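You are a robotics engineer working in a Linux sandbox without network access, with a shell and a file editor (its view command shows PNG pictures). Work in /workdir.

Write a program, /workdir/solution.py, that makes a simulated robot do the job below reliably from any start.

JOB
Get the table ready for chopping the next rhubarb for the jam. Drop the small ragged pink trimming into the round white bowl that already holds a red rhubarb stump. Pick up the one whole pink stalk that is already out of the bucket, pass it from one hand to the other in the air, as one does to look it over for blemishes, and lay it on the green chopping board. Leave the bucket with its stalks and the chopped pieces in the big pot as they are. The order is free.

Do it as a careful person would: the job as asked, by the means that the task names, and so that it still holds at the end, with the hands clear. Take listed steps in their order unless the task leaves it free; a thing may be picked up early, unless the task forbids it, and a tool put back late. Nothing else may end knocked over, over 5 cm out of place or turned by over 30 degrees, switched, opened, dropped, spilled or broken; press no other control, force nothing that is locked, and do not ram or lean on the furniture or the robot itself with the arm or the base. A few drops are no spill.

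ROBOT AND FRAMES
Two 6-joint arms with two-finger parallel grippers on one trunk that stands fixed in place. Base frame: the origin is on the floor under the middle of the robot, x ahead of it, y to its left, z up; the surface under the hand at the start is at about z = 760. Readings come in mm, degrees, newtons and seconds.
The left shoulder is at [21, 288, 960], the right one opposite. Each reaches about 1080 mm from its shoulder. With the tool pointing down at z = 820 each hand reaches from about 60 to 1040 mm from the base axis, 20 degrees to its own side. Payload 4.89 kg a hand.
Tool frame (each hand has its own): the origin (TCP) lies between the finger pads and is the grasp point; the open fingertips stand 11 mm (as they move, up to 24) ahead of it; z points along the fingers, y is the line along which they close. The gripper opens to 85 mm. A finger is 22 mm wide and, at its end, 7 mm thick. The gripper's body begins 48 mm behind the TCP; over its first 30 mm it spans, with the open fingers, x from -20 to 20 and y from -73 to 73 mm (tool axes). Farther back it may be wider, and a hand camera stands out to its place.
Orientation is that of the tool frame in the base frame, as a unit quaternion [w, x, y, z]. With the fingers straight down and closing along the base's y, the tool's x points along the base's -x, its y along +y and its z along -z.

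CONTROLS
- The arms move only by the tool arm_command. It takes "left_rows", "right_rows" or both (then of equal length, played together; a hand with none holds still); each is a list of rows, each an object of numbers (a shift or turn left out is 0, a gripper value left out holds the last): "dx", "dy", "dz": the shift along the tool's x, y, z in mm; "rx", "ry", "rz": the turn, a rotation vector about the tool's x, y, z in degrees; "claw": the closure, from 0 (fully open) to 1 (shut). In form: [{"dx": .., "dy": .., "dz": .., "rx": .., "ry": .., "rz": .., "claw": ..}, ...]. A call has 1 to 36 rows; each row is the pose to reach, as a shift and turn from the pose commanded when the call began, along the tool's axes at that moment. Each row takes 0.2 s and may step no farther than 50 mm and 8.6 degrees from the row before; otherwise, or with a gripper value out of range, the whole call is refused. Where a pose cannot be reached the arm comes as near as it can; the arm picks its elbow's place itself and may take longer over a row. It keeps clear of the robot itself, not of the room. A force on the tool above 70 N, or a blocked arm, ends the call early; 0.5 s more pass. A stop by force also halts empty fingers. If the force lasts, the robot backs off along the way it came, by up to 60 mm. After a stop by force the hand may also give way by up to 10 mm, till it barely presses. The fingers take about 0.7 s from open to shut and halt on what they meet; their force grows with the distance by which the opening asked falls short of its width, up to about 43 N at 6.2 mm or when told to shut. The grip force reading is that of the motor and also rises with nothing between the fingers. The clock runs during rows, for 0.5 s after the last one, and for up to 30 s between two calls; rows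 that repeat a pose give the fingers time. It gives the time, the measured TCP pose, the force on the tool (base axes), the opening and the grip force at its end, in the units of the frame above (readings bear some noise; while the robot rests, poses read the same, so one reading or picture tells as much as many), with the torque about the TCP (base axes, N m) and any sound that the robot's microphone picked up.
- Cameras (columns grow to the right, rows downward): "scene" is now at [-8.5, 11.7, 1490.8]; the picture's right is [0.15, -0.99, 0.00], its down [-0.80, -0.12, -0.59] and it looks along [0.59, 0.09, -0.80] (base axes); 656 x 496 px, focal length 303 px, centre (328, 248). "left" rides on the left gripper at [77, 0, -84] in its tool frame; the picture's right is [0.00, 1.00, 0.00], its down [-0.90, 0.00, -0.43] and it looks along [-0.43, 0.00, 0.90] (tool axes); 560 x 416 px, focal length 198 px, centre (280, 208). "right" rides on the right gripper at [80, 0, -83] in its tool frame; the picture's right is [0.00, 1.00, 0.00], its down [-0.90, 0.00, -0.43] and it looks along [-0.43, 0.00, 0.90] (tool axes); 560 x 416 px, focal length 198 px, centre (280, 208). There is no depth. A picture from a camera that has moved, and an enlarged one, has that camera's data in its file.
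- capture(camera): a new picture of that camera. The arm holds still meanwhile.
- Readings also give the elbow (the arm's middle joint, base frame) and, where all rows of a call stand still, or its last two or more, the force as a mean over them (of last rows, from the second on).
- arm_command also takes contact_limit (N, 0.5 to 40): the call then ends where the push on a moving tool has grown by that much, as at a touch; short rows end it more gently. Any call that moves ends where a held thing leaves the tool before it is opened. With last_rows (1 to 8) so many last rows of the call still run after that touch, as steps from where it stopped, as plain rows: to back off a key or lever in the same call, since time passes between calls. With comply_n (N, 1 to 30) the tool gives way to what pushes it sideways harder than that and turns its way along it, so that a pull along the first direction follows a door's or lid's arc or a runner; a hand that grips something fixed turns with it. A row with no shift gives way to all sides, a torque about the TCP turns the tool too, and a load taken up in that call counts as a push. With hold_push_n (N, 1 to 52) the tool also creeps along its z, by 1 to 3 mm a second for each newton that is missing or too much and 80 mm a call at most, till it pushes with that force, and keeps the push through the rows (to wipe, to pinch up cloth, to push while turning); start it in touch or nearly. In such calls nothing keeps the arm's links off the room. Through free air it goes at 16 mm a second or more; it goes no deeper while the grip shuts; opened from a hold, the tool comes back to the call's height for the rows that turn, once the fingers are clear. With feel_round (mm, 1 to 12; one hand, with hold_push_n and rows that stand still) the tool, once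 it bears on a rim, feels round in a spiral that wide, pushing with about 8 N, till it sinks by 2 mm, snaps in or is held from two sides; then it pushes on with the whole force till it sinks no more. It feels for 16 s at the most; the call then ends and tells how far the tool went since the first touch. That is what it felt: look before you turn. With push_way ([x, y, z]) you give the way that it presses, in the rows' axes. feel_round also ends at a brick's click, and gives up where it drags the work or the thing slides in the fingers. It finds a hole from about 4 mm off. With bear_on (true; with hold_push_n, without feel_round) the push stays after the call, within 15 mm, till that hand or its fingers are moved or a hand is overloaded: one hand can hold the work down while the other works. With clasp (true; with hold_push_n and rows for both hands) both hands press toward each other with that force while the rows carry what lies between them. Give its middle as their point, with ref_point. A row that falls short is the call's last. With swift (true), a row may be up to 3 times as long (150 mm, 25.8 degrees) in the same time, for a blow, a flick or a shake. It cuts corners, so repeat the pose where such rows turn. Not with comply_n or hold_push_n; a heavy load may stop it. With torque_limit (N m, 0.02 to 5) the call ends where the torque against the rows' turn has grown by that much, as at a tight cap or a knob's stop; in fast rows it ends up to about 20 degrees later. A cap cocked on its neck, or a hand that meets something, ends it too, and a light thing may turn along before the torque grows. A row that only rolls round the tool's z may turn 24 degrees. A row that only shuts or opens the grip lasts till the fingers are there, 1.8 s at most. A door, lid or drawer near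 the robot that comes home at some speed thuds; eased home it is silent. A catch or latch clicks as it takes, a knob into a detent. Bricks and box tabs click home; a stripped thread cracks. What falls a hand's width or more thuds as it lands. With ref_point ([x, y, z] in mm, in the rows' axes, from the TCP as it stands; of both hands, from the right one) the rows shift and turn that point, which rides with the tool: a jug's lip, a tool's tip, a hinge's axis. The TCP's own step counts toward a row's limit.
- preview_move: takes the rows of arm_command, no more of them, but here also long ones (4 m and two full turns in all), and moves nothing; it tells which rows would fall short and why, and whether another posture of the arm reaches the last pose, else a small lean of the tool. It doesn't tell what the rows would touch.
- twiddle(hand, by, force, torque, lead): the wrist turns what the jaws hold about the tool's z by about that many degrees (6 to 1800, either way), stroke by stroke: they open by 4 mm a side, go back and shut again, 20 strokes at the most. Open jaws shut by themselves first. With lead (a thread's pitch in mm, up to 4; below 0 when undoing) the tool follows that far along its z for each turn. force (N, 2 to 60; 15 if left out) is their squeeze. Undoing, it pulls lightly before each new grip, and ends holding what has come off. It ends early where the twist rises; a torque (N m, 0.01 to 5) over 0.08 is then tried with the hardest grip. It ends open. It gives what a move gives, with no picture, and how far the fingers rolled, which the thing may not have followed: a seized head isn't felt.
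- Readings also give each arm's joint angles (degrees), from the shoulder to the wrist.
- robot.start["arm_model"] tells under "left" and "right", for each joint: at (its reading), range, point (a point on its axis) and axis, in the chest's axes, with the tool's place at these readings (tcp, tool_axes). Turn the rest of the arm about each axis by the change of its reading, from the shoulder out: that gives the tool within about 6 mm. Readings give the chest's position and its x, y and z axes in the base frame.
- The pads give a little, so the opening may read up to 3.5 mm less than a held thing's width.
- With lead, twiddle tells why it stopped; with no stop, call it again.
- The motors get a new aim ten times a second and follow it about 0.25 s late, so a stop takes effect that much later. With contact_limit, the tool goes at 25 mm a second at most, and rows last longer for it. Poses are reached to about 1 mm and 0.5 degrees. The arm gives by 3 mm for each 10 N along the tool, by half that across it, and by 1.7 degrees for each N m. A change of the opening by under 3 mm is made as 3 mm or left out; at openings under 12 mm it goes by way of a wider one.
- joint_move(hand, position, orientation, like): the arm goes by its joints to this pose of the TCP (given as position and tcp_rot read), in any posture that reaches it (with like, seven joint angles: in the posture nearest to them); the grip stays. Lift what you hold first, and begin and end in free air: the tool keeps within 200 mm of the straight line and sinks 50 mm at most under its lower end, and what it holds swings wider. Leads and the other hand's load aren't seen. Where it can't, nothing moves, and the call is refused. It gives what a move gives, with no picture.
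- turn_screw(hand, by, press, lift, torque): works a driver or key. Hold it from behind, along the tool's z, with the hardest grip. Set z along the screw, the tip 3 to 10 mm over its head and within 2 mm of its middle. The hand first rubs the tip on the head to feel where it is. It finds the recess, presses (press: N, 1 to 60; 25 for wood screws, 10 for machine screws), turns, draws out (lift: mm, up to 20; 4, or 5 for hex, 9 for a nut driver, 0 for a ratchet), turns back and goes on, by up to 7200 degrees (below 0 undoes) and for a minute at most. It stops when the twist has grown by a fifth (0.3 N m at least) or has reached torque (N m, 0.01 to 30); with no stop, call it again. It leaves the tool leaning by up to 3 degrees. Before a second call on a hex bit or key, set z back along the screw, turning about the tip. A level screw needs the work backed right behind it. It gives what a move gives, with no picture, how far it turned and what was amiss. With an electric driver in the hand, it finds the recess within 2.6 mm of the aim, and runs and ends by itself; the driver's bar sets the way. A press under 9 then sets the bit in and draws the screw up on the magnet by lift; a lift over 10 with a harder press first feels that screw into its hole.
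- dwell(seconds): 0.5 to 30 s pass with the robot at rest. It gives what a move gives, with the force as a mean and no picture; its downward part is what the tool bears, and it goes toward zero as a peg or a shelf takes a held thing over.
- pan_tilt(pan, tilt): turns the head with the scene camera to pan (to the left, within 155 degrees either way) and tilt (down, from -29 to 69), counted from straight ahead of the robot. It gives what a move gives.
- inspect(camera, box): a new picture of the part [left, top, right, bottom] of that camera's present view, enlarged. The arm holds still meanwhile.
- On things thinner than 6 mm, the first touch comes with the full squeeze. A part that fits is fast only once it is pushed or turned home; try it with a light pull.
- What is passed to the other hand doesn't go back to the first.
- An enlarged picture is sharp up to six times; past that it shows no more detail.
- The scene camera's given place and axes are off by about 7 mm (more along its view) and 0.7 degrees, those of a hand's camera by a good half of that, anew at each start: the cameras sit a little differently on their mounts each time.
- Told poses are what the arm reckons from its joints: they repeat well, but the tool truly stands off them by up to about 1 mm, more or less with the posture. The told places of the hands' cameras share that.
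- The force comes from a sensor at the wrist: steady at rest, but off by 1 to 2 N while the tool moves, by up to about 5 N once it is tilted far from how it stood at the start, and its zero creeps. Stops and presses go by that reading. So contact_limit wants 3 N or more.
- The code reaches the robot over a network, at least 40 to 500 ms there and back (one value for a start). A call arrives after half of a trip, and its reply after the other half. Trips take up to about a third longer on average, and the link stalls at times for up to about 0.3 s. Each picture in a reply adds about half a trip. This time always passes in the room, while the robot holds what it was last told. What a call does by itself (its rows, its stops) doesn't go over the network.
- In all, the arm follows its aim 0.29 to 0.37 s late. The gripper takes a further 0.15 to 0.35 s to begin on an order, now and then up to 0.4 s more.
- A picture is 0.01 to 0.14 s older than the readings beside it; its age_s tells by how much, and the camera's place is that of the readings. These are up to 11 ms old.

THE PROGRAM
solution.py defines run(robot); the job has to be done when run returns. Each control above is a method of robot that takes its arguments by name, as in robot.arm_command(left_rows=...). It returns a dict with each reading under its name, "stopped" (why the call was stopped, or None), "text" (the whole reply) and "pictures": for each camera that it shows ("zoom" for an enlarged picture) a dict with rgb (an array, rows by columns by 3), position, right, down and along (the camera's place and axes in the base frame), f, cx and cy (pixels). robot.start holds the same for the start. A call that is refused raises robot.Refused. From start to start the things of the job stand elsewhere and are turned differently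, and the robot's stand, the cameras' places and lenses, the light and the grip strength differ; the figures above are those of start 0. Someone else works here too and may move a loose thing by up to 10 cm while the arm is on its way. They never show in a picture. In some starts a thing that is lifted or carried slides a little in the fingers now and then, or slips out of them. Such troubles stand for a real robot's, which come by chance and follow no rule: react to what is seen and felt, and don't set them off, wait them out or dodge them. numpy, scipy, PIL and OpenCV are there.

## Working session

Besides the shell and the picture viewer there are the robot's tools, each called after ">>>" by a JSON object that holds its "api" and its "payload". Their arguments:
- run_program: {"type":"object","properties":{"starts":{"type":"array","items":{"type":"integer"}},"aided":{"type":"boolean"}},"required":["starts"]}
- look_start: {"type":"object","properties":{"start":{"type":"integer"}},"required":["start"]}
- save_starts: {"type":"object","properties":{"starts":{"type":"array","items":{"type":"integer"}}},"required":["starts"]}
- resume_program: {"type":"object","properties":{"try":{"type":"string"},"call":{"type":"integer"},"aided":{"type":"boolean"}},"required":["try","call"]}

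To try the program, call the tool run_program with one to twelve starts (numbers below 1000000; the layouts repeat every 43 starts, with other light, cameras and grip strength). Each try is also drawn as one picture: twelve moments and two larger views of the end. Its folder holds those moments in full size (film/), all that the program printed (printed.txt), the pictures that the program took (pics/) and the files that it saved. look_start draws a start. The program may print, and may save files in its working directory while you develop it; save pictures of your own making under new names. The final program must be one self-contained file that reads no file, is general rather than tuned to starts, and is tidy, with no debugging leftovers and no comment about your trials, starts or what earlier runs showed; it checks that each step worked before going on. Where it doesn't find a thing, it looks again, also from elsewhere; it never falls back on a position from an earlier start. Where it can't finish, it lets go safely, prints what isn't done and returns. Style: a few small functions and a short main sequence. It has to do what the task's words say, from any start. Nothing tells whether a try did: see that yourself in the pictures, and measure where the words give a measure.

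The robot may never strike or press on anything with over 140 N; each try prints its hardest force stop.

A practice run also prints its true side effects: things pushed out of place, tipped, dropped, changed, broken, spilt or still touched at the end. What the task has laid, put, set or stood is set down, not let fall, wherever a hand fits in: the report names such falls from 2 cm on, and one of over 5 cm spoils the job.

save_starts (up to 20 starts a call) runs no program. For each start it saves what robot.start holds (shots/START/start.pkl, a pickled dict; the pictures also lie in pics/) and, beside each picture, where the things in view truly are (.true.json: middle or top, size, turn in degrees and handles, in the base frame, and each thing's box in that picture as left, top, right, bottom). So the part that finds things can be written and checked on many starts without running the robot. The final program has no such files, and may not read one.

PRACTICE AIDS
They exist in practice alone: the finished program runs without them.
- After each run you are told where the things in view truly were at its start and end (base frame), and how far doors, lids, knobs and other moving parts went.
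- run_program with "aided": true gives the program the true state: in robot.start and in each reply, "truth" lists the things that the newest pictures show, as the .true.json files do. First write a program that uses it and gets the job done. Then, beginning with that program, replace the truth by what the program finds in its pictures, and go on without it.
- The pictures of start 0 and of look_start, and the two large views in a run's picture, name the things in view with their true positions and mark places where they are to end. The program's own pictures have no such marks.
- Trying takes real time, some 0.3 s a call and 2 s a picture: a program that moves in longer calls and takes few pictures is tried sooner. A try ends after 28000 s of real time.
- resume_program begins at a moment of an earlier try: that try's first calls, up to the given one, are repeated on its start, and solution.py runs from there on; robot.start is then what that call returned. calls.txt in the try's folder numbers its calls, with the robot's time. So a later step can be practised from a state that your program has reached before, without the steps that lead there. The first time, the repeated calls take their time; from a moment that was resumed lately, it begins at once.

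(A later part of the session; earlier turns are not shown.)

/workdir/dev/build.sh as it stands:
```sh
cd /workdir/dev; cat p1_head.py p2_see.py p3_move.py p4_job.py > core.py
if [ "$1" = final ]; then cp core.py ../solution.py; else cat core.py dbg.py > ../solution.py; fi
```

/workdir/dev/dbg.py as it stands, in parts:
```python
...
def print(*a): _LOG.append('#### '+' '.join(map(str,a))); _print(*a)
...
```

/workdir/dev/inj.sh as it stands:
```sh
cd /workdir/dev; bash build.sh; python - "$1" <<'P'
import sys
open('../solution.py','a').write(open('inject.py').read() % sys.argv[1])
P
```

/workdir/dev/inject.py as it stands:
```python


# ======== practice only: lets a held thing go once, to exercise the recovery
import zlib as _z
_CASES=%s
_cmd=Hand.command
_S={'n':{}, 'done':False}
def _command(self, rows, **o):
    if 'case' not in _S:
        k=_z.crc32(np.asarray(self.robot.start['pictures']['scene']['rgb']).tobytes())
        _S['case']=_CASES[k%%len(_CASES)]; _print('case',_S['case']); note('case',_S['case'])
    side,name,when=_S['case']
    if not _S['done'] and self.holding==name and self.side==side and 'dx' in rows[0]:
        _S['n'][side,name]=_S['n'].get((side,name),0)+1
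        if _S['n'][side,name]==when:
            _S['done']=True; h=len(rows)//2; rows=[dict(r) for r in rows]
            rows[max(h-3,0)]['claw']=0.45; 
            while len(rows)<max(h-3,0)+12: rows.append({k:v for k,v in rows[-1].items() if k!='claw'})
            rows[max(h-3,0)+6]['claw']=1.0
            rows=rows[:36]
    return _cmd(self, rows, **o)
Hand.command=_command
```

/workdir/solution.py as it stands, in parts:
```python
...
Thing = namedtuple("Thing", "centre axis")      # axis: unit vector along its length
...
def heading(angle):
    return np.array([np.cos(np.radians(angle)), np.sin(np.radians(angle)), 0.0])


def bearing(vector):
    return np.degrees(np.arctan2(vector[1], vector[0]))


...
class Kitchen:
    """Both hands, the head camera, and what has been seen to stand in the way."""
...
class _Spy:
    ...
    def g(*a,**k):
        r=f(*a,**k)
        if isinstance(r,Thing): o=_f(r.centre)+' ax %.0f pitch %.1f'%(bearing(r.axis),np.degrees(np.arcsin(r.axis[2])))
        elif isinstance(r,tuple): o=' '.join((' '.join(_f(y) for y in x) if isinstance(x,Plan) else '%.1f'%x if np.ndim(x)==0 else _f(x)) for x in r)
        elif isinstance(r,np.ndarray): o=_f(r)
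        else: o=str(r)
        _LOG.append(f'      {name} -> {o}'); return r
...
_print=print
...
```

View /workdir/runs/019_start4/film.png

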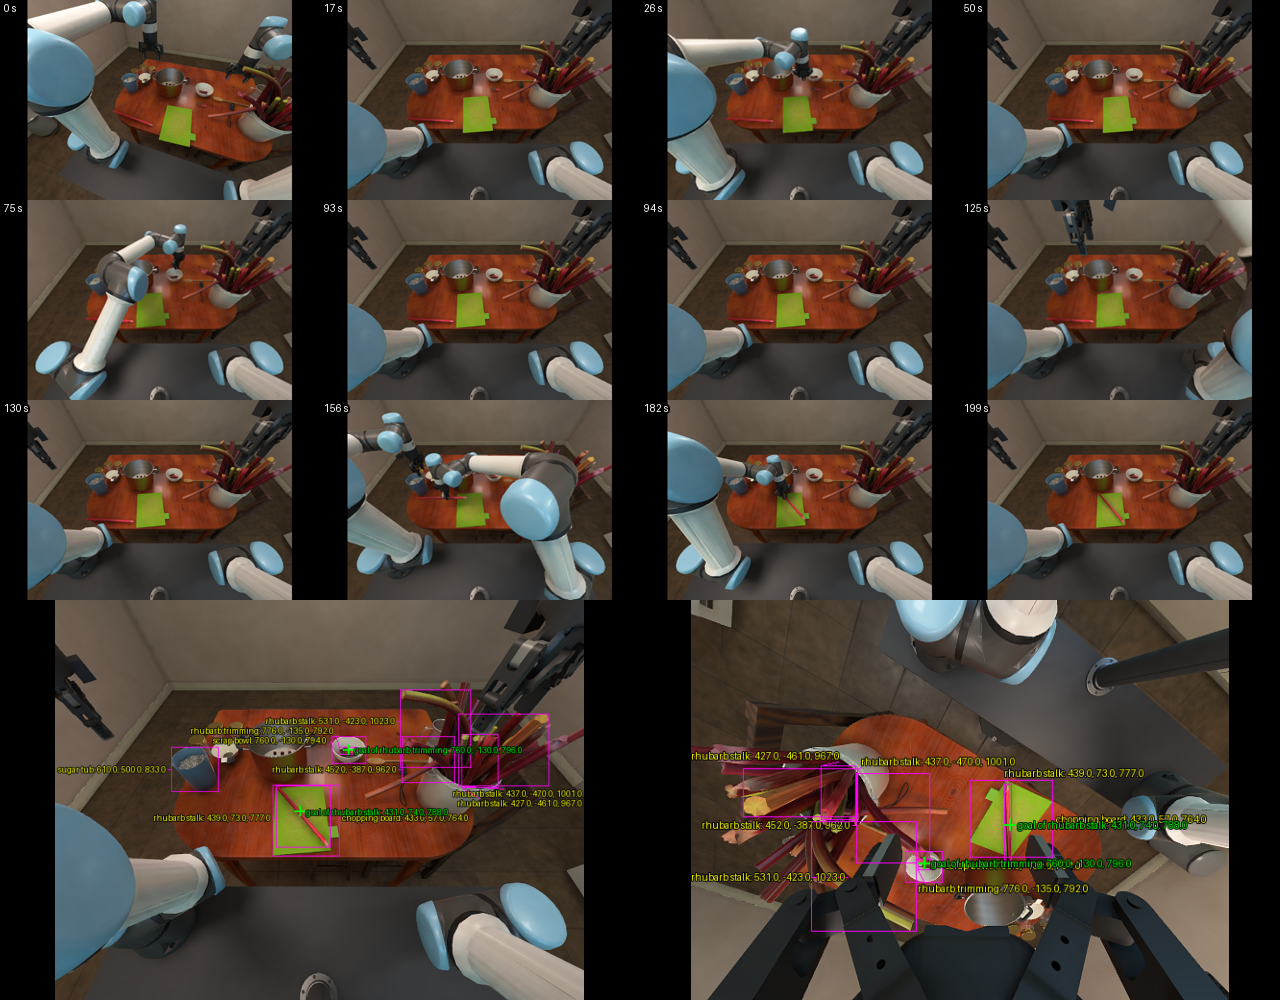

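```bash
cd /workdir && cat > dev/slide.py <<'E'
import sys,re,glob,numpy as np
for f in sorted(sum([glob.glob(f'/workdir/runs/{a}_*/log.txt') for a in sys.argv[1:]],[])):
    pos={};gap={};out=[]
    for l in open(f):
        m=re.match(r'(\d+) t[\d.]+ (left|right) \[(.*?)\] q\[(.*?)\] gap ([\d.]+)',l)
        if m: pos[m[2]]=np.array(m[3].split(),float); gap[m[2]]=float(m[5])
        for m in re.finditer(r'<(stalk|trimming) \[(.*?)\] y(-?\d+) t(\d+)',l):
            c=np.array(m[2].split(),float)
            for h in pos:
                if 5<gap[h]<40 and c[2]>800: d=c-pos[h]; out.append(f'{m[1][0]}{h[0]} {np.hypot(*d[:2]):.0f},{d[2]:.0f},t{m[4]}')
    print(f.split('/')[-2],' | '.join(out))
E
python dev/slide.py 012 013 014 017 018
```

```text
012_start14 tl 16,-19,t6 | sr 44,-16,t1 | sl 61,-25,t4 | sl 60,-25,t4
012_start21 tl 26,-11,t21 | sr 36,-17,t2 | sl 63,-20,t3 | sl 63,-20,t3
012_start26 tl 15,-18,t10 | sr 39,-16,t1 | sl 60,-6,t3 | sl 59,-6,t3
012_start27 tl 15,-19,t13 | sr 44,-16,t2 | sl 60,-13,t1 | sl 57,-17,t5
012_start3 tl 21,-19,t4 | sr 50,-17,t1 | sl 63,-8,t1 | sl 63,-7,t1
012_start31 tl 28,-9,t27 | sr 43,-19,t4 | sl 57,-17,t2 | sl 57,-16,t2
012_start4 tl 17,-17,t9 | sr 41,-17,t0 | sl 58,-13,t2 | sl 58,-13,t1
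012_start48 tl 27,-10,t21 | sr 39,-18,t3 | sl 58,-14,t3 | sl 58,-14,t2
012_start6 tl 18,-15,t15 | sr 50,-16,t0 | sl 61,-17,t1 | sl 61,-16,t1
012_start7 tl 16,-19,t10 | sr 44,-17,t1 | sl 58,-8,t2 | sl 58,-8,t2
012_start8 tl 23,-11,t26 | sr 47,-17,t0 | sl 59,-8,t2 | sl 58,-7,t2
012_start9 tl 18,-20,t20 | sr 45,-16,t0 | sl 59,-10,t1 | sl 59,-10,t1
013_start44 tl 19,-15,t10 | sr 43,-15,t2 | sr 45,-18,t17 | sl 59,-29,t17 | sl 49,-18,t22 | sl 48,-18,t23
013_start47 tl 17,-16,t11 | sr 44,-16,t1 | sl 60,-23,t2 | sl 60,-23,t2
013_start52 tl 12,-22,t16 | sr 39,-17,t0 | sl 60,-10,t3 | sl 57,-15,t4
013_start55 tl 19,-17,t7 | sr 40,-16,t2 | sl 57,0,t3 | sl 56,-6,t8
013_start56 tl 18,-20,t2 | sr 47,-16,t1 | sl 54,-6,t2 | sl 54,-6,t2
013_start59 tl 18,-14,t19 | sr 41,-16,t0 | sl 61,-20,t1 | sl 61,-21,t1
013_start61 tl 17,-20,t9 | sr 38,-16,t0 | sl 60,-20,t1 | sl 59,-21,t1
013_start66 tl 19,-17,t12 | sr 35,-16,t2 | sl 63,-6,t3 | sl 63,-7,t3
013_start68 tl 21,-15,t14 | sr 35,-16,t2 | sl 63,-7,t2 | sl 63,-6,t2
013_start69 tl 17,-17,t11 | sr 44,-16,t1 | sl 57,-20,t2 | sl 56,-21,t2
013_start70 tl 18,-19,t15 | sr 41,-17,t2 | sl 57,9,t3 | sl 56,8,t3
014_start101 tl 17,-13,t25 | sr 42,-16,t2 | sl 60,-12,t3 | sl 61,-11,t3
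014_start103 tl 13,-18,t10 | sr 38,-17,t1 | sl 63,-12,t1 | sl 63,-11,t0
014_start105 tl 15,-19,t6 | sr 45,-16,t0 | sl 65,-12,t1 | sl 65,-11,t1
014_start106 tl 19,-13,t25 | sr 47,-15,t0 | sl 67,-11,t0 | sl 64,-23,t12
014_start108 tl 19,-13,t26 | sr 44,-16,t1 | sl 63,-10,t1 | sl 62,-10,t1
014_start110 tl 20,-14,t20 | sr 39,-17,t0 | sl 63,-12,t0 | sl 63,-12,t0
014_start115 sr 41,-17,t1 | sl 65,-11,t1 | sl 65,-11,t1
014_start86 sr 45,-16,t2 | sl 58,-11,t2 | sl 58,-10,t2
014_start88 tl 13,-26,t24 | sr 42,-17,t1 | sl 59,-11,t1 | sl 60,-12,t1
014_start96 tl 18,-16,t10 | sr 42,-17,t3 | sl 61,-12,t2 | sl 62,-12,t2
014_start97 tl 22,-11,t25 | sr 55,-16,t0 | sl 63,-12,t0 | sl 62,-16,t3
017_start115 tl 22,-19,t5 | sr 41,-17,t1 | sl 65,-11,t1 | sl 64,-11,t1
017_start131 tl 12,-26,t23 | sr 50,-15,t1 | sl 58,-11,t1 | sl 57,-11,t1
017_start136 tl 15,-20,t5 | sr 47,-17,t1 | sl 58,-11,t1 | sl 58,-12,t1
017_start181 tl 21,-12,t21 | sr 32,-17,t1 | sl 69,-11,t1 | sl 69,-12,t1
017_start215 tl 16,-18,t3 | sr 44,-16,t0 | sl 59,-11,t0 | sl 59,-11,t1
017_start244 tl 22,-17,t7 | sr 46,-16,t1 | sl 67,-11,t1 | sl 68,-10,t1
017_start265 tl 18,-17,t15 | sr 49,-15,t1 | sl 67,-12,t1 | sl 67,-11,t1
017_start282 tl 16,-16,t30 | sr 40,-17,t2 | sl 62,-13,t2 | sl 60,-17,t5
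017_start288 tl 14,-19,t7 | sr 48,-16,t0 | sl 67,-10,t1 | sl 67,-10,t1
017_start44 tl 18,-16,t10 | sr 45,-17,t3 | sl 65,-12,t2 | sl 66,-12,t2
017_start70 tl 17,-17,t18 | sr 40,-16,t2 | sl 62,-12,t1 | sl 60,-13,t1
017_start86 tl 16,-18,t6 | sr 46,-16,t3 | sl 60,-10,t2 | sl 60,-10,t2
018_start129 tl 16,-19,t3 | sr 48,-16,t1 | sl 58,-10,t1 | sl 56,-18,t7
018_start158 tl 17,-16,t10 | sr 42,-18,t5 | sl 61,-11,t0 | sl 61,-10,t0
018_start201 tl 23,-16,t15 | sr 42,-16,t1 | sl 62,-11,t0 | sl 61,-12,t1
018_start21 tl 26,-11,t22 | sr 36,-16,t1 | sl 65,-12,t1 | sl 65,-12,t1
018_start215 tl 22,-18,t4 | sr 45,-16,t0 | sl 59,-11,t1 | sl 59,-10,t1
018_start228 tl 19,-18,t11 | sr 42,-16,t1 | sl 61,-10,t0 | sl 61,-13,t2
018_start258 tl 14,-19,t2 | sr 43,-19,t5 | sl 69,-11,t1 | sl 69,-15,t2
018_start30 tl 13,-18,t8 | sr 42,-15,t2 | sl 65,-11,t2 | sl 64,-11,t2
018_start301 tl 11,-19,t2 | sr 46,-16,t1 | sl 66,-15,t3
018_start316 tl 18,-12,t26 | sr 41,-15,t0 | sl 61,-11,t0 | sl 62,-11,t0
018_start329 tl 18,-15,t14 | sr 47,-19,t4 | sl 60,-13,t3 | sl 60,-16,t3
018_start7 tl 17,-19,t6 | sr 42,-17,t1 | sl 61,-11,t1 | sl 62,-11,t1
```

```bash
cd /workdir && cat > dev/moved.py <<'E'
import sys,re,glob,numpy as np
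n=0
for f in sorted(glob.glob('/workdir/runs/0*_*/log.txt')):
    last={};out=[];touched=set();n+=1;hp={}
    for l in open(f):
        m=re.match(r'(\d+) t([\d.]+) (left|right) \[(.*?)\] q\[(.*?)\] gap ([\d.]+)',l)
        if m:
            hp[m[3]]=m[4]
            if float(m[4].split()[2])<800: touched.add('trimming' if m[3]=='left' else 'stalk')
        for m in re.finditer(r'<(stalk|trimming|bowl|board) \[(.*?)\] y(-?\d+) t(\d+)',l):
            c=np.array(m[2].split(),float)
            if m[1] in last and m[1] not in touched and np.linalg.norm(c-last[m[1]])>6: out.append(f'call {l.split()[0]} {m[1]} {last[m[1]]}->{c} y{m[3]} {hp}')
            last[m[1]]=c
    if out: print(f.split('/')[-2],*out)
print(n)
E
python dev/moved.py
```

```text
008_start26 call 25 bowl [ 710. -180.  794.]->[ 776. -194.  795.] y74 {'left': '716 -176 894', 'right': '249 -250 1320'} call 42 board [ 374. -179.  764.]->[353. -97. 764.] y90 {'left': '509 -132 814', 'right': '249 -250 1320'}
008_start4 call 104 bowl [ 760. -130.  794.]->[ 761. -135.  807.] y86 {'left': '662 -107 817', 'right': '250 -250 1320'} call 116 bowl [ 761. -135.  807.]->[ 782. -144.  794.] y87 {'left': '401 480 1202', 'right': '250 -250 1320'}
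013_start47 call 37 board [395.   6. 764.]->[428.  57. 764.] y5 {'left': '757 -135 919', 'right': '250 -250 1321'}
017_start70 call 29 board [ 424. -179.  764.]->[402. -96. 764.] y87 {'left': '592 -152 825', 'right': '250 -250 1320'}
019_start4 call 29 board [395.   6. 764.]->[433.  57. 764.] y5 {'left': '581 -124 825', 'right': '251 -250 1320'}
75
```

```bash
cd /workdir && cat > dev/inject2.py <<'E'


# ======== practice only: the head's first sighting of one thing is put off, as if the thing had been moved since
import zlib as _z
_CASES=%s
_gl=Kitchen.glance
_S={'done':False}
def _glance(self, finder, box=None):
    r=_gl(self, finder, box)
    if 'case' not in _S:
        k=_z.crc32(np.asarray(self.robot.start['pictures']['scene']['rgb']).tobytes()); g=np.random.default_rng(k)
        _S['case']=_CASES[g.integers(len(_CASES))]; _S['shift']=g.uniform(60,100)*heading(g.uniform(0,360)); _S['turn']=g.uniform(-25,25)
        _print('case',_S['case'],_S['shift'].round(),round(_S['turn']))
    if not _S['done'] and finder is globals()['find_'+_S['case']] and r is not None:
        _S['done']=True
        r=Thing(r.centre+_S['shift'],heading(bearing(r.axis)+_S['turn'])) if isinstance(r,Thing) else r+_S['shift']
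    return r
Kitchen.glance=_glance
E
sed -i 's/inject.py/'"'"'+sys.argv[2]+'"'"'/; s/python - "$1"/python - "$1" "${2:-inject.py}"/' dev/inj.sh; cat dev/inj.sh; bash dev/inj.sh "['trimming','stalk','bowl']" inject2.py; python -c "import solution"; tail -5 solution.py
```

```text
cd /workdir/dev; bash build.sh; python - "$1" "${2:-inject.py}" <<'P'
import sys
open('../solution.py','a').write(open(''+sys.argv[2]+'').read() % sys.argv[1])
P
    if not _S['done'] and finder is globals()['find_'+_S['case']] and r is not None:
        _S['done']=True
        r=Thing(r.centre+_S['shift'],heading(bearing(r.axis)+_S['turn'])) if isinstance(r,Thing) else r+_S['shift']
    return r
Kitchen.glance=_glance
```

>>> {"api": "run_program", "payload": {"starts": [13,14,15,16,17,18,19,20,22,24], "aided": true}}

```text
start 13: the program ran to its end; ended at 257 s after 122 calls; force stops 0; side effects: none; picture: runs/020_start13/film.png
truly, at the start (base frame, mm): rhubarb trimming middle [611.0, -86.0, 765.0], turned -19.0 degrees; scrap bowl middle [760.0, -130.0, 794.0], turned 90.0 degrees; rhubarb stalk middle [453.0, 343.0, 769.0], turned -85.0 degrees; chopping board middle [424.0, -129.0, 764.0], turned 91.0 degrees; rhubarb stalk middle [531.0, -423.0, 1023.0], turned 97.0 degrees; rhubarb stalk middle [452.0, -387.0, 962.0], turned 91.0 degrees; rhubarb stalk middle [546.0, -402.0, 959.0], turned 40.0 degrees; rhubarb stalk middle [511.0, -389.0, 902.0], turned 95.0 degrees; rhubarb stalk middle [577.0, -448.0, 959.0], turned -9.0 degrees; rhubarb stalk middle [589.0, -429.0, 907.0], turned 7.0 degrees; rhubarb stalk middle [590.0, -470.0, 988.0], turned 88.0 degrees; rhubarb stalk middle [488.0, -476.0, 996.0], turned 163.0 degrees; rhubarb stalk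 middle [437.0, -470.0, 1001.0], turned 152.0 degrees; rhubarb stalk middle [477.0, -436.0, 901.0], turned 58.0 degrees; stock pot middle [713.0, 174.0, 840.0], turned 94.0 degrees; rhubarb stalk middle [427.0, -461.0, 967.0], turned 109.0 degrees
truly, at the end (base frame, mm): rhubarb trimming middle [751.0, -129.0, 790.0], turned -43.0 degrees; scrap bowl middle [760.0, -130.0, 794.0], turned 90.0 degrees; rhubarb stalk middle [412.0, -127.0, 777.0], turned -122.0 degrees; chopping board middle [424.0, -129.0, 764.0], turned 91.0 degrees; rhubarb stalk middle [452.0, -387.0, 962.0], turned 91.0 degrees; rhubarb stalk middle [437.0, -470.0, 1001.0], turned 152.0 degrees; sugar tub middle [610.0, 500.0, 833.0], turned 50.0 degrees; rhubarb stalk middle [531.0, -423.0, 1023.0], turned 97.0 degrees; rhubarb stalk middle [427.0, -461.0, 967.0], turned 109.0 degrees
truly, parts that move: shutter button slides from 0 (shut) to 2 (open) mm: -0 at the start, -0 to -0 on the way, -0 at the end
case bowl [-96.  -8.   0.] 6
done: the trimming into the bowl
done: the stalk onto the board

start 14: the program ran to its end; ended at 290 s after 147 calls; force stops 0; side effects: none; picture: runs/020_start14/film.png
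truly, at the start (base frame, mm): rhubarb trimming middle [550.0, -134.0, 765.0], turned -174.0 degrees; scrap bowl middle [710.0, -180.0, 794.0], turned 90.0 degrees; rhubarb stalk middle [335.0, 254.0, 769.0], turned 26.0 degrees; chopping board middle [374.0, -179.0, 764.0], turned 91.0 degrees; rhubarb stalk middle [481.0, -473.0, 1023.0], turned 97.0 degrees; rhubarb stalk middle [496.0, -452.0, 959.0], turned 40.0 degrees; rhubarb stalk middle [527.0, -498.0, 959.0], turned -9.0 degrees; rhubarb stalk middle [540.0, -520.0, 988.0], turned 88.0 degrees; rhubarb stalk middle [402.0, -437.0, 962.0], turned 91.0 degrees; rhubarb stalk middle [539.0, -479.0, 907.0], turned 7.0 degrees; rhubarb stalk middle [461.0, -439.0, 902.0], turned 95.0 degrees; rhubarb stalk middle [565.0, -534.0, 933.0], turned -31.0 degrees; rhubarb stalk middle [518.0, -507.0, 897.0], turned 1.0 degrees; rhubarb stalk middle [497.0, -515.0, 913.0], turned -7.0 degrees; rhubarb stalk middle [438.0, -526.0, 996.0], turned 163.0 degrees; rhubarb stalk middle [471.0, -523.0, 934.0], turned 119.0 degrees
truly, at the end (base frame, mm): rhubarb trimming middle [703.0, -186.0, 788.0], turned 177.0 degrees; scrap bowl middle [710.0, -180.0, 794.0], turned 90.0 degrees; rhubarb stalk middle [355.0, -181.0, 777.0], turned 59.0 degrees; chopping board middle [374.0, -179.0, 764.0], turned 91.0 degrees; sugar tub middle [560.0, 450.0, 833.0], turned 50.0 degrees; rhubarb stalk middle [402.0, -437.0, 962.0], turned 91.0 degrees; rhubarb stalk middle [481.0, -473.0, 1023.0], turned 97.0 degrees; rhubarb stalk middle [387.0, -520.0, 1001.0], turned 152.0 degrees
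truly, parts that move: shutter button slides from 0 (shut) to 2 (open) mm: -0 at the start, -0 to -0 on the way, -0 at the end; bucket handle turns from 0 (shut) to 251 (open) degrees: -0 at the start, -0 to -0 on the way, -0 at the end
case bowl [-99.  -5.   0.] -2
starting over: there is no room to take the trimming
done: the trimming into the bowl
done: the stalk onto the board

start 15: the program ran to its end; ended at 139 s after 72 calls; force stops 0; side effects: none; picture: runs/020_start15/film.png
truly, at the start (base frame, mm): rhubarb trimming middle [611.0, -262.0, 765.0], turned 90.0 degrees; scrap bowl middle [760.0, -230.0, 794.0], turned 90.0 degrees; rhubarb stalk middle [454.0, 149.0, 769.0], turned -105.0 degrees; chopping board middle [424.0, -228.0, 764.0], turned 91.0 degrees; rhubarb stalk middle [452.0, -487.0, 962.0], turned 91.0 degrees; stock pot middle [713.0, 74.0, 840.0], turned 94.0 degrees; rhubarb stalk middle [531.0, -523.0, 1023.0], turned 97.0 degrees; rhubarb stalk middle [438.0, -570.0, 1001.0], turned 152.0 degrees; rhubarb stalk middle [427.0, -561.0, 967.0], turned 109.0 degrees; rhubarb stalk middle [546.0, -502.0, 959.0], turned 40.0 degrees; rhubarb piece middle [678.0, 71.0, 775.0], turned 90.0 degrees; rhubarb stalk middle [511.0, -488.0, 902.0], turned 95.0 degrees; rhubarb piece middle [676.0, 106.0, 772.0], turned 90.0 degrees; rhubarb stalk middle [489.0, -576.0, 996.0], turned 163.0 degrees; rhubarb piece middle [715.0, 39.0, 772.0], turned 90.0 degrees; rhubarb piece middle [718.0, 4.0, 773.0], turned 90.0 degrees
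truly, at the end (base frame, mm): rhubarb trimming middle [765.0, -241.0, 797.0], turned 87.0 degrees; scrap bowl middle [760.0, -230.0, 794.0], turned 90.0 degrees; rhubarb stalk middle [413.0, -227.0, 777.0], turned -121.0 degrees; chopping board middle [424.0, -229.0, 764.0], turned 91.0 degrees; sugar tub middle [610.0, 400.0, 833.0], turned 50.0 degrees
truly, parts that move: shutter button slides from 0 (shut) to 2 (open) mm: -0 at the start, -0 to -0 on the way, -0 at the end; bucket handle turns from 0 (shut) to 251 (open) degrees: -0 at the start, -0 to -0 on the way, -0 at the end
case stalk [50. 35.  0.] 10
done: the trimming into the bowl
done: the stalk onto the board

start 16: the program ran to its end; ended at 132 s after 74 calls; force stops 0; side effects: none; picture: runs/020_start16/film.png
truly, at the start (base frame, mm): rhubarb trimming middle [661.0, -163.0, 765.0], turned 90.0 degrees; scrap bowl middle [810.0, -130.0, 794.0], turned 90.0 degrees; rhubarb stalk middle [513.0, 218.0, 769.0], turned 60.0 degrees; chopping board middle [474.0, -129.0, 764.0], turned 91.0 degrees; rhubarb stalk middle [502.0, -387.0, 962.0], turned 91.0 degrees; rhubarb stalk middle [581.0, -423.0, 1023.0], turned 97.0 degrees; rhubarb stalk middle [487.0, -470.0, 1001.0], turned 152.0 degrees; rhubarb stalk middle [477.0, -461.0, 967.0], turned 109.0 degrees; rhubarb stalk middle [596.0, -402.0, 959.0], turned 40.0 degrees; rhubarb stalk middle [538.0, -476.0, 996.0], turned 163.0 degrees; stock pot middle [763.0, 174.0, 840.0], turned 94.0 degrees; rhubarb stalk middle [561.0, -389.0, 902.0], turned 95.0 degrees; rhubarb stalk middle [527.0, -436.0, 901.0], turned 58.0 degrees; rhubarb stalk middle [479.0, -516.0, 991.0], turned 134.0 degrees; rhubarb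 stalk middle [500.0, -502.0, 969.0], turned -155.0 degrees; rhubarb stalk middle [521.0, -496.0, 961.0], turned 115.0 degrees
truly, at the end (base frame, mm): rhubarb trimming middle [820.0, -150.0, 795.0], turned 102.0 degrees; scrap bowl middle [810.0, -130.0, 794.0], turned 90.0 degrees; rhubarb stalk middle [455.0, -119.0, 777.0], turned 60.0 degrees; chopping board middle [474.0, -129.0, 764.0], turned 91.0 degrees
truly, parts that move: shutter button slides from 0 (shut) to 2 (open) mm: -0 at the start, -0 to -0 on the way, -0 at the end; bucket handle turns from 0 (shut) to 251 (open) degrees: -0 at the start, -0 to -0 on the way, -0 at the end
case trimming [ 96. -14.   0.] 13
done: the trimming into the bowl
done: the stalk onto the board

start 17: the program ran to its end; ended at 131 s after 74 calls; force stops 0; side effects: none; picture: runs/020_start17/film.png
truly, at the start (base frame, mm): rhubarb trimming middle [599.0, -147.0, 765.0], turned 175.0 degrees; scrap bowl middle [760.0, -180.0, 794.0], turned 90.0 degrees; rhubarb stalk middle [370.0, 214.0, 769.0], turned -95.0 degrees; chopping board middle [424.0, -179.0, 764.0], turned 91.0 degrees; rhubarb stalk middle [452.0, -437.0, 962.0], turned 91.0 degrees; stock pot middle [713.0, 124.0, 840.0], turned 94.0 degrees; rhubarb stalk middle [531.0, -473.0, 1023.0], turned 97.0 degrees; rhubarb piece middle [678.0, 121.0, 775.0], turned 90.0 degrees; rhubarb piece middle [676.0, 156.0, 772.0], turned 90.0 degrees; rhubarb piece middle [681.0, 86.0, 773.0], turned 90.0 degrees; rhubarb piece middle [683.0, 51.0, 773.0], turned 90.0 degrees; rhubarb stalk middle [427.0, -511.0, 967.0], turned 109.0 degrees; rhubarb stalk middle [437.0, -520.0, 1001.0], turned 152.0 degrees; rhubarb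 stalk middle [546.0, -452.0, 959.0], turned 40.0 degrees; rhubarb stalk middle [511.0, -439.0, 902.0], turned 95.0 degrees; rhubarb piece middle [713.0, 123.0, 771.0], turned 90.0 degrees
truly, at the end (base frame, mm): rhubarb trimming middle [752.0, -187.0, 790.0], turned 169.0 degrees; scrap bowl middle [760.0, -180.0, 794.0], turned 90.0 degrees; rhubarb stalk middle [418.0, -181.0, 777.0], turned -121.0 degrees; chopping board middle [424.0, -179.0, 764.0], turned 91.0 degrees; sugar tub middle [610.0, 450.0, 833.0], turned 50.0 degrees; rhubarb stalk middle [452.0, -437.0, 962.0], turned 91.0 degrees
truly, parts that move: shutter button slides from 0 (shut) to 2 (open) mm: -0 at the start, -0 to -0 on the way, -0 at the end; bucket handle turns from 0 (shut) to 251 (open) degrees: -0 at the start, -0 to -0 on the way, -0 at the end
case trimming [-83.  -3.   0.] 8
done: the trimming into the bowl
done: the stalk onto the board

start 18: the program ran to its end; ended at 196 s after 91 calls; force stops 0; side effects: none; picture: runs/020_start18/film.png
truly, at the start (base frame, mm): rhubarb trimming middle [676.0, -94.0, 765.0], turned -149.0 degrees; scrap bowl middle [810.0, -130.0, 794.0], turned 90.0 degrees; rhubarb stalk middle [461.0, 284.0, 769.0], turned -61.0 degrees; chopping board middle [474.0, -129.0, 764.0], turned 91.0 degrees; rhubarb stalk middle [502.0, -387.0, 962.0], turned 91.0 degrees; rhubarb stalk middle [581.0, -423.0, 1023.0], turned 97.0 degrees; rhubarb stalk middle [596.0, -402.0, 959.0], turned 40.0 degrees; rhubarb stalk middle [561.0, -389.0, 902.0], turned 95.0 degrees; stock pot middle [763.0, 174.0, 840.0], turned 94.0 degrees; rhubarb stalk middle [477.0, -461.0, 967.0], turned 109.0 degrees; rhubarb stalk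 middle [487.0, -470.0, 1001.0], turned 152.0 degrees; rhubarb stalk middle [527.0, -436.0, 901.0], turned 58.0 degrees; rhubarb stalk middle [538.0, -476.0, 996.0], turned 163.0 degrees; rhubarb piece middle [728.0, 171.0, 775.0], turned 90.0 degrees; rhubarb piece middle [726.0, 206.0, 772.0], turned 90.0 degrees; rhubarb piece middle [723.0, 241.0, 772.0], turned 90.0 degrees
truly, at the end (base frame, mm): rhubarb trimming middle [801.0, -140.0, 787.0], turned -172.0 degrees; scrap bowl middle [810.0, -130.0, 794.0], turned 90.0 degrees; rhubarb stalk middle [444.0, -136.0, 777.0], turned -122.0 degrees; chopping board middle [474.0, -129.0, 764.0], turned 91.0 degrees
truly, parts that move: shutter button slides from 0 (shut) to 2 (open) mm: -0 at the start, -0 to -0 on the way, -0 at the end; bucket handle turns from 0 (shut) to 251 (open) degrees: -0 at the start, -0 to -0 on the way, -0 at the end
case trimming [ 29. -70.   0.] -5
done: the trimming into the bowl
done: the stalk onto the board

start 19: the program ran to its end; ended at 142 s after 74 calls; force stops 0; side effects: none; picture: runs/020_start19/film.png
truly, at the start (base frame, mm): rhubarb trimming middle [560.0, -88.0, 765.0], turned -150.0 degrees; scrap bowl middle [710.0, -130.0, 794.0], turned 90.0 degrees; rhubarb stalk middle [381.0, 328.0, 769.0], turned 78.0 degrees; chopping board middle [374.0, -129.0, 764.0], turned 91.0 degrees; rhubarb stalk middle [481.0, -423.0, 1023.0], turned 97.0 degrees; rhubarb stalk middle [496.0, -402.0, 959.0], turned 40.0 degrees; stock pot middle [663.0, 174.0, 840.0], turned 94.0 degrees; rhubarb stalk middle [527.0, -448.0, 959.0], turned -9.0 degrees; rhubarb stalk middle [540.0, -470.0, 988.0], turned 88.0 degrees; rhubarb stalk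 middle [539.0, -429.0, 907.0], turned 7.0 degrees; rhubarb stalk middle [402.0, -387.0, 962.0], turned 91.0 degrees; rhubarb stalk middle [461.0, -389.0, 902.0], turned 95.0 degrees; rhubarb stalk middle [565.0, -484.0, 933.0], turned -31.0 degrees; rhubarb piece middle [623.0, 241.0, 772.0], turned 90.0 degrees; rhubarb piece middle [626.0, 206.0, 772.0], turned 90.0 degrees; rhubarb piece middle [628.0, 171.0, 775.0], turned 90.0 degrees
truly, at the end (base frame, mm): rhubarb trimming middle [714.0, -124.0, 793.0], turned -144.0 degrees; scrap bowl middle [710.0, -130.0, 794.0], turned 90.0 degrees; rhubarb stalk middle [359.0, -123.0, 777.0], turned 59.0 degrees; chopping board middle [374.0, -129.0, 764.0], turned 91.0 degrees; rhubarb stalk middle [402.0, -387.0, 962.0], turned 91.0 degrees; rhubarb stalk middle [481.0, -423.0, 1023.0], turned 97.0 degrees; rhubarb stalk middle [387.0, -470.0, 1001.0], turned 152.0 degrees; sugar tub middle [560.0, 500.0, 833.0], turned 50.0 degrees; rhubarb stalk middle [377.0, -461.0, 967.0], turned 109.0 degrees; rhubarb stalk middle [438.0, -476.0, 996.0], turned 163.0 degrees; rhubarb stalk middle [379.0, -516.0, 991.0], turned 134.0 degrees
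truly, parts that move: shutter button slides from 0 (shut) to 2 (open) mm: -0 at the start, -0 to -0 on the way, -0 at the end; bucket handle turns from 0 (shut) to 251 (open) degrees: -0 at the start, -0 to -0 on the way, -0 at the end
case trimming [-77. -22.   0.] 11
done: the trimming into the bowl
done: the stalk onto the board

start 20: the program ran to its end; ended at 159 s after 75 calls; force stops 0; side effects: none; picture: runs/020_start20/film.png
truly, at the start (base frame, mm): rhubarb trimming middle [611.0, -262.0, 765.0], turned 90.0 degrees; scrap bowl middle [760.0, -230.0, 794.0], turned 90.0 degrees; rhubarb stalk middle [378.0, 171.0, 769.0], turned 137.0 degrees; chopping board middle [424.0, -228.0, 764.0], turned 91.0 degrees; rhubarb stalk middle [452.0, -487.0, 962.0], turned 91.0 degrees; rhubarb stalk middle [531.0, -523.0, 1023.0], turned 97.0 degrees; rhubarb stalk middle [427.0, -561.0, 967.0], turned 109.0 degrees; rhubarb stalk middle [438.0, -570.0, 1001.0], turned 152.0 degrees; stock pot middle [713.0, 74.0, 840.0], turned 94.0 degrees; rhubarb stalk middle [546.0, -502.0, 959.0], turned 40.0 degrees; rhubarb stalk middle [511.0, -488.0, 902.0], turned 95.0 degrees; rhubarb stalk middle [489.0, -576.0, 996.0], turned 163.0 degrees; rhubarb stalk middle [477.0, -536.0, 901.0], turned 58.0 degrees; rhubarb piece middle [678.0, 71.0, 775.0], turned 90.0 degrees; rhubarb piece middle [676.0, 106.0, 772.0], turned 90.0 degrees; rhubarb piece middle [681.0, 36.0, 773.0], turned 90.0 degrees
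truly, at the end (base frame, mm): rhubarb trimming middle [766.0, -241.0, 796.0], turned 86.0 degrees; scrap bowl middle [760.0, -230.0, 794.0], turned 90.0 degrees; rhubarb stalk middle [411.0, -236.0, 777.0], turned 59.0 degrees; chopping board middle [424.0, -228.0, 764.0], turned 91.0 degrees; sugar tub middle [610.0, 400.0, 833.0], turned 50.0 degrees
truly, parts that move: shutter button slides from 0 (shut) to 2 (open) mm: -0 at the start, -0 to -0 on the way, -0 at the end; bucket handle turns from 0 (shut) to 251 (open) degrees: -0 at the start, -0 to -0 on the way, -0 at the end
case trimming [41. 62.  0.] 11
done: the trimming into the bowl
done: the stalk onto the board

start 22: the program ran to its end; ended at 147 s after 74 calls; force stops 0; side effects: none; picture: runs/020_start22/film.png
truly, at the start (base frame, mm): rhubarb trimming middle [611.0, -263.0, 765.0], turned 90.0 degrees; scrap bowl middle [760.0, -230.0, 794.0], turned 90.0 degrees; rhubarb stalk middle [357.0, 100.0, 769.0], turned 128.0 degrees; chopping board middle [424.0, -229.0, 764.0], turned 91.0 degrees; rhubarb stalk middle [452.0, -487.0, 962.0], turned 91.0 degrees; rhubarb stalk middle [531.0, -523.0, 1023.0], turned 97.0 degrees; rhubarb stalk middle [546.0, -502.0, 959.0], turned 40.0 degrees; rhubarb stalk middle [511.0, -489.0, 902.0], turned 95.0 degrees; rhubarb stalk middle [427.0, -561.0, 967.0], turned 109.0 degrees; stock pot middle [713.0, 74.0, 840.0], turned 94.0 degrees; rhubarb stalk middle [437.0, -570.0, 1001.0], turned 152.0 degrees; rhubarb stalk middle [477.0, -536.0, 901.0], turned 58.0 degrees; rhubarb stalk middle [488.0, -576.0, 996.0], turned 163.0 degrees; rhubarb piece middle [678.0, 71.0, 775.0], turned 90.0 degrees; rhubarb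 piece middle [681.0, 36.0, 773.0], turned 90.0 degrees; rhubarb piece middle [676.0, 106.0, 772.0], turned 90.0 degrees
truly, at the end (base frame, mm): rhubarb trimming middle [764.0, -237.0, 797.0], turned 89.0 degrees; scrap bowl middle [760.0, -230.0, 794.0], turned 90.0 degrees; rhubarb stalk middle [404.0, -242.0, 777.0], turned 60.0 degrees; chopping board middle [424.0, -229.0, 764.0], turned 91.0 degrees; sugar tub middle [610.0, 400.0, 833.0], turned 50.0 degrees
truly, parts that move: shutter button slides from 0 (shut) to 2 (open) mm: -0 at the start, -0 to -0 on the way, -0 at the end; bucket handle turns from 0 (shut) to 251 (open) degrees: -0 at the start, -0 to -0 on the way, -0 at the end
case trimming [ 87. -28.   0.] -1
done: the trimming into the bowl
done: the stalk onto the board

start 24: the program ran to its end; ended at 130 s after 74 calls; force stops 0; side effects: none; picture: runs/020_start24/film.png
truly, at the start (base frame, mm): rhubarb trimming middle [670.0, -76.0, 765.0], turned 128.0 degrees; scrap bowl middle [810.0, -130.0, 794.0], turned 90.0 degrees; rhubarb stalk middle [385.0, 245.0, 769.0], turned -79.0 degrees; chopping board middle [474.0, -129.0, 764.0], turned 91.0 degrees; rhubarb stalk middle [502.0, -387.0, 962.0], turned 91.0 degrees; rhubarb stalk middle [581.0, -423.0, 1023.0], turned 97.0 degrees; rhubarb stalk middle [487.0, -470.0, 1001.0], turned 152.0 degrees; stock pot middle [763.0, 174.0, 840.0], turned 94.0 degrees; rhubarb stalk middle [477.0, -461.0, 967.0], turned 109.0 degrees; rhubarb stalk middle [596.0, -402.0, 959.0], turned 40.0 degrees; sugar tub middle [660.0, 500.0, 833.0], turned 50.0 degrees; rhubarb stalk middle [538.0, -476.0, 996.0], turned 163.0 degrees; rhubarb stalk middle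 [561.0, -389.0, 902.0], turned 95.0 degrees; jam funnel middle [790.0, 423.0, 793.0], turned -170.0 degrees; rhubarb piece middle [726.0, 206.0, 772.0], turned 90.0 degrees; rhubarb piece middle [761.0, 208.0, 772.0], turned 90.0 degrees
truly, at the end (base frame, mm): rhubarb trimming middle [823.0, -142.0, 793.0], turned 109.0 degrees; scrap bowl middle [810.0, -130.0, 794.0], turned 90.0 degrees; rhubarb stalk middle [465.0, -124.0, 777.0], turned -121.0 degrees; chopping board middle [474.0, -129.0, 764.0], turned 91.0 degrees
truly, parts that move: shutter button slides from 0 (shut) to 2 (open) mm: -0 at the start, -0 to -0 on the way, -0 at the end; bucket handle turns from 0 (shut) to 251 (open) degrees: -0 at the start, -0 to -0 on the way, -0 at the end
case bowl [-51.  42.   0.] 13
done: the trimming into the bowl
done: the stalk onto the board
```

```bash
cd /workdir && python dev/brief.py 020; grep -E "capture|find_|plan_trim" runs/020_start18/log.txt | sed -n '5,60p' | cut -c1-110
```

```text
start13 lg0.0 bowl? T790 F2 -5 4 lg0.0 bowl? T790 F3 -5 5 lg0.0 bowl? T792 F3 -5 6 lg0.0 bowl? T785 F4 0 6 T781 lg27.6 F0 1 4 T780 rg16.9 p2.0 lg16.4 T794
start14 lg0.0 bowl? T786 F4 -1 6 lg0.0 bowl? T786 F4 -1 7 lg0.0 bowl? T786 F4 -2 6 lg0.0 bowl? T786 F4 -2 6 lg0.0 bowl? T786 F4 -1 6 lg0.0 bowl? T790 F3 -2 6 starting over: there is no room to take the trimming T780 lg28.1 T779 rg16.7 p-3.3 lg16.7 T794
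start15 bowl? T780 lg26.9 T780 rg17.3 p1.2 lg16.6 T795 <71 board [424 -229 764] y91 t0>
start16 bowl? T780 lg27.6 T779 rg16.8 p-2.2 lg16.8 T794
start17 T780 lg33.1 T779 rg16.8 p2.0 lg16.8 T794
start18 lg0.0 bowl? bowl? trimming? bowl? T780 lg26.5 bowl? lg25.3 T779 rg16.8 p1.7 lg16.3 T794
start19 bowl? T780 lg28.8 T779 rg16.8 p-1.2 lg16.8 T794
start20 bowl? T780 lg29.7 lg27.1 T780 rg16.8 p-2.1 lg16.8 T794
start22 lg0.0 bowl? T780 lg30.4 T780 rg16.8 p-0.5 lg16.8 T794
start24 T779 lg25.6 F-0 0 4 T780 rg16.8 p2.2 lg16.4 T794
9 capture scene
      find_bucket -> [535 -514 980]
10 capture scene
      find_pot -> [746 160 920]
11 capture scene
      find_bowl -> [795 -140 828]
12 capture scene
      find_trimming -> [658 -118 768] ax 117 pitch 0.0
      plan_trimming -> [685 -175 786] [-180 6 6] 0.0
15 capture left
      find_trimming -> [678 -111 768] ax 123 pitch 0.0
      find_bowl -> None
      plan_trimming -> [676 -108 781] [-57 -5 8] 58.0
19 capture left
      find_trimming -> [831 -125 768] ax 165 pitch 0.0
      find_bowl -> None
      plan_trimming -> [826 -124 782] [-15 -14 4] 58.0
23 capture left
      find_trimming -> None
25 capture left
      find_trimming -> [679 -109 768] ax 111 pitch 0.0
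      find_bowl -> [809 -130 828]
      plan_trimming -> [678 -108 780] [-57 -3 4] 58.0
29 capture left
      find_trimming -> [676 -108 768] ax 120 pitch 0.0
      find_bowl -> None
      plan_trimming -> [675 -107 780] [-60 -2 4] 58.0
31 capture left
      find_trimming -> [676 -107 768] ax 117 pitch 0.0
39 capture left <trimming [816 -123 901] y-160 t13>
      find_bowl -> None
42 capture scene <trimming [425 218 970] y-161 t16>
      find_bowl -> [795 -140 828]
49 capture left <trimming [801 -140 787] y-172 t16>
52 capture scene
      find_bucket -> [536 -514 980]
53 capture scene
      find_pot -> [746 160 920]
54 capture scene
      find_bowl -> [791 -140 828]
55 capture scene
      find_board -> [443 -138 768] ax 91 pitch 0.0
56 capture scene
      find_stalk -> [449 270 772] ax 118 pitch 0.0
60 capture right
      find_stalk -> [464 284 772] ax 118 pitch 0.0
62 capture right
      find_stalk -> [465 284 772] ax 118 pitch 0.0
70 capture left <stalk [453 266 884] y-89 t1>
      find_held_stalk -> 212.3 1.7
81 capture scene <stalk [453 266 884] y-90 t0>
      find_board -> [443 -138 768] ax 91 pitch 0.0
83 capture scene <stalk [443 -135 833] y-122 t0>
      find_board -> [444 -138 768] ax 91 pitch 0.0
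90 capture scene <stalk [444 -136 777] y-122 t0>
      find_stalk -> [434 -148 772] ax 58 pitch 0.0
```

```bash
cd /workdir && ls runs/020_start18/pics | head -60 | tr '\n' ' '; sed -n '12,62p' runs/020_start18/log.txt | cut -c1-120; cat dev/common.py
```

```text
000_left.json 000_left.png 000_right.json 000_right.png 000_scene.json 000_scene.png 004_scene.json 004_scene.png 005_right.json 005_right.png 012_scene.json 012_scene.png 013_scene.json 013_scene.png 014_scene.json 014_scene.png 015_scene.json 015_scene.png 019_left.json 019_left.png 025_left.json 025_left.png 030_left.json 030_left.png 033_left.json 033_left.png 038_left.json 038_left.png 040_left.json 040_left.png 051_left.json 051_left.png 055_scene.json 055_scene.png 064_left.json 064_left.png 069_scene.json 069_scene.png 070_scene.json 070_scene.png 071_scene.json 071_scene.png 072_scene.json 072_scene.png 073_scene.json 073_scene.png 078_right.json 078_right.png 080_right.json 080_right.png 090_left.json 090_left.png 104_scene.json 104_scene.png 106_scene.json 106_scene.png 114_scene.json 114_scene.png 115_scene.json 115_scene.png 10 capture scene
      find_pot -> [746 160 920]
11 capture scene
      find_bowl -> [795 -140 828]
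12 capture scene
      find_trimming -> [658 -118 768] ax 117 pitch 0.0
      plan_trimming -> [685 -175 786] [-180 6 6] 0.0
13 t27.5 left [577 -70 989] q[30 31 0 72 101 82 -150] gap 0.0 F[0 0 -1] 
14 t30.2 left [695 -164 889] q[32 59 0 37 95 82 -149] gap 0.0 F[0 0 -0] 
15 capture left
      find_trimming -> [678 -111 768] ax 123 pitch 0.0
      find_bowl -> None
      plan_trimming -> [676 -108 781] [-57 -5 8] 58.0
16 t33.1 left [636 -110 990] q[30 42 0 54 94 82 -150] gap 0.0 F[-0 -0 -0] 
17 t39.8 left [636 -110 991] q[32 36 0 67 112 86 -26] gap 58.0 F[1 2 0] 
18 t41.9 left [666 -92 884] q[29 43 0 72 124 85 -28] gap 58.0 F[0 1 0] 
19 capture left
      find_trimming -> [831 -125 768] ax 165 pitch 0.0
      find_bowl -> None
      plan_trimming -> [826 -124 782] [-15 -14 4] 58.0
20 t44.8 left [605 -42 990] q[28 27 0 82 118 85 -29] gap 58.0 F[0 1 -1] 
21 t48.3 left [605 -42 989] q[31 26 0 86 126 94 16] gap 58.0 F[-0 2 1] 
22 t51.1 left [799 -117 883] q[28 59 0 43 117 93 13] gap 58.0 F[1 2 1] 
23 capture left
      find_trimming -> None
24 t53.5 left [767 -93 954] q[28 49 0 52 116 93 13] gap 58.0 F[0 2 0] 
25 capture left
      find_trimming -> [679 -109 768] ax 111 pitch 0.0
      find_bowl -> [809 -130 828]
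      plan_trimming -> [678 -108 780] [-57 -3 4] 58.0
26 t56.0 left [702 -46 990] q[27 36 0 70 120 93 12] gap 58.0 F[0 1 1] 
27 t59.5 left [702 -46 990] q[25 40 0 58 103 87 -32] gap 58.0 F[0 1 -0] 
28 t61.8 left [673 -100 885] q[30 46 0 64 115 88 -27] gap 58.0 F[-1 0 0] 
29 capture left
      find_trimming -> [676 -108 768] ax 120 pitch 0.0
      find_bowl -> None
      plan_trimming -> [675 -107 780] [-60 -2 4] 58.0
30 t64.1 left [674 -103 825] q[30 50 0 67 121 88 -30] gap 58.0 F[0 0 -0] 
31 capture left
      find_trimming -> [676 -107 768] ax 117 pitch 0.0
32 t67.0 left [674 -104 794] q[30 52 0 68 124 88 -30] gap 58.0 F[0 1 1] feel 
33 t69.0 left [675 -106 780] q[30 53 0 67 125 88 -30] gap 58.0 F[-0 1 1] feel stopped in row 5 (left hand): the force on
34 t70.5 left [675 -106 783] q[30 53 0 67 125 88 -30] gap 58.0 F[-0 1 -0] 
35 t72.2 left [675 -106 784] q[30 53 0 67 125 88 -30] gap 26.5 F[-0 1 3] 
36 t74.7 left [670 -99 873] q[30 46 0 66 116 88 -30] gap 26.5 F[0 1 0] 
37 t76.5 left [670 -99 920] q[30 44 0 63 111 88 -30] gap 26.5 F[-0 1 1] 
      plan_drop -> [811 -137 833] [-60 -12 9] 48.0
38 t79.7 left [811 -137 921] q[28 62 0 33 110 88 -32] gap 26.5 F[2 1 1] 
39 capture left <trimming [816 -123 901] y-160 t13>
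      find_bowl -> None
40 t82.6 left [746 -89 989] q[27 44 0 55 115 88 -33] gap 26.5 F[1 2 1] 
import pickle, json, glob, os, numpy as np, cv2
def load(s): return pickle.load(open(f'/workdir/shots/{s}/start.pkl','rb'))
def truth(s):
    out={}
    for c in ('scene','left','right'):
        for t in json.load(open(f'/workdir/shots/{s}/pics/000_{c}.true.json'))['things']:
            out[(t['name'],tuple(t['centre']))]=t
    return list(out.values())
def starts(): return sorted(int(os.path.basename(p)) for p in glob.glob('/workdir/shots/*') if os.path.exists(p+'/start.pkl'))
def montage(ims,cols,path):
    h=max(i.shape[0] for i in ims); w=max(i.shape[1] for i in ims)
    rows=(len(ims)+cols-1)//cols
    M=np.zeros((rows*h,cols*w,3),np.uint8)
    for k,i in enumerate(ims):
        if i.ndim==2: i=np.dstack([i]*3)
        M[k//cols*h:k//cols*h+i.shape[0],k%cols*w:k%cols*w+i.shape[1]]=i
    cv2.imwrite(path,M[...,::-1])
def label(im,t):
    im=np.ascontiguousarray(im).copy(); cv2.putText(im,str(t),(5,20),0,0.7,(255,255,0),2); return im
def ray(p,u,v):
    d=np.array(p['along'])+np.array(p['right'])*(u-p['cx'])/p['f']+np.array(p['down'])*(v-p['cy'])/p['f']
    return np.array(p['position']),d/np.linalg.norm(d)
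def tri(rays):
    A=sum(np.eye(3)-np.outer(d,d) for o,d in rays); b=sum((np.eye(3)-np.outer(d,d))@o for o,d in rays)
    x=np.linalg.solve(A,b); return x,[round(float(np.linalg.norm(np.cross(x-o,d))),1) for o,d in rays]
def offset(s):
    return np.array([t for t in truth(s) if t['name']=='scrap bowl'][0]['centre'])-[710,-130,794]
def runpics(run):
    out=[]
    for f in sorted(glob.glob(f'/workdir/runs/{run}/pics/*.png')):
        p=json.load(open(f[:-4]+'.json')); p={k:(np.array(v) if isinstance(v,list) else v) for k,v in p.items()}
        p['rgb']=cv2.imread(f)[...,::-1].copy(); p['name']=os.path.basename(f)[:-4]; out.append(p)
    return out
def show(ps,cols,path='/workdir/v/a.png',w=420):
    montage([label(cv2.resize(p['rgb'],(w,int(w*.75)),interpolation=cv2.INTER_AREA),p['name']) for p in ps],cols,path)
def project(p,X):
    d=np.asarray(X,float)-p['position']; z=d@p['along']
    return np.stack([p['cx']+p['f']*(d@p['right'])/z,p['cy']+p['f']*(d@p['down'])/z],-1)
def top(p,c,half,z,res):
    xs=np.arange(-half[0],half[0],res); ys=np.arange(-half[1],half[1],res)
    X=np.stack(np.broadcast_arrays(c[0]-xs[:,None],c[1]-ys[None],z),-1)
    uv=project(p,X).astype(np.float32)-0.5
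    return cv2.remap(p['rgb'],uv[...,0],uv[...,1],cv2.INTER_LINEAR)
```

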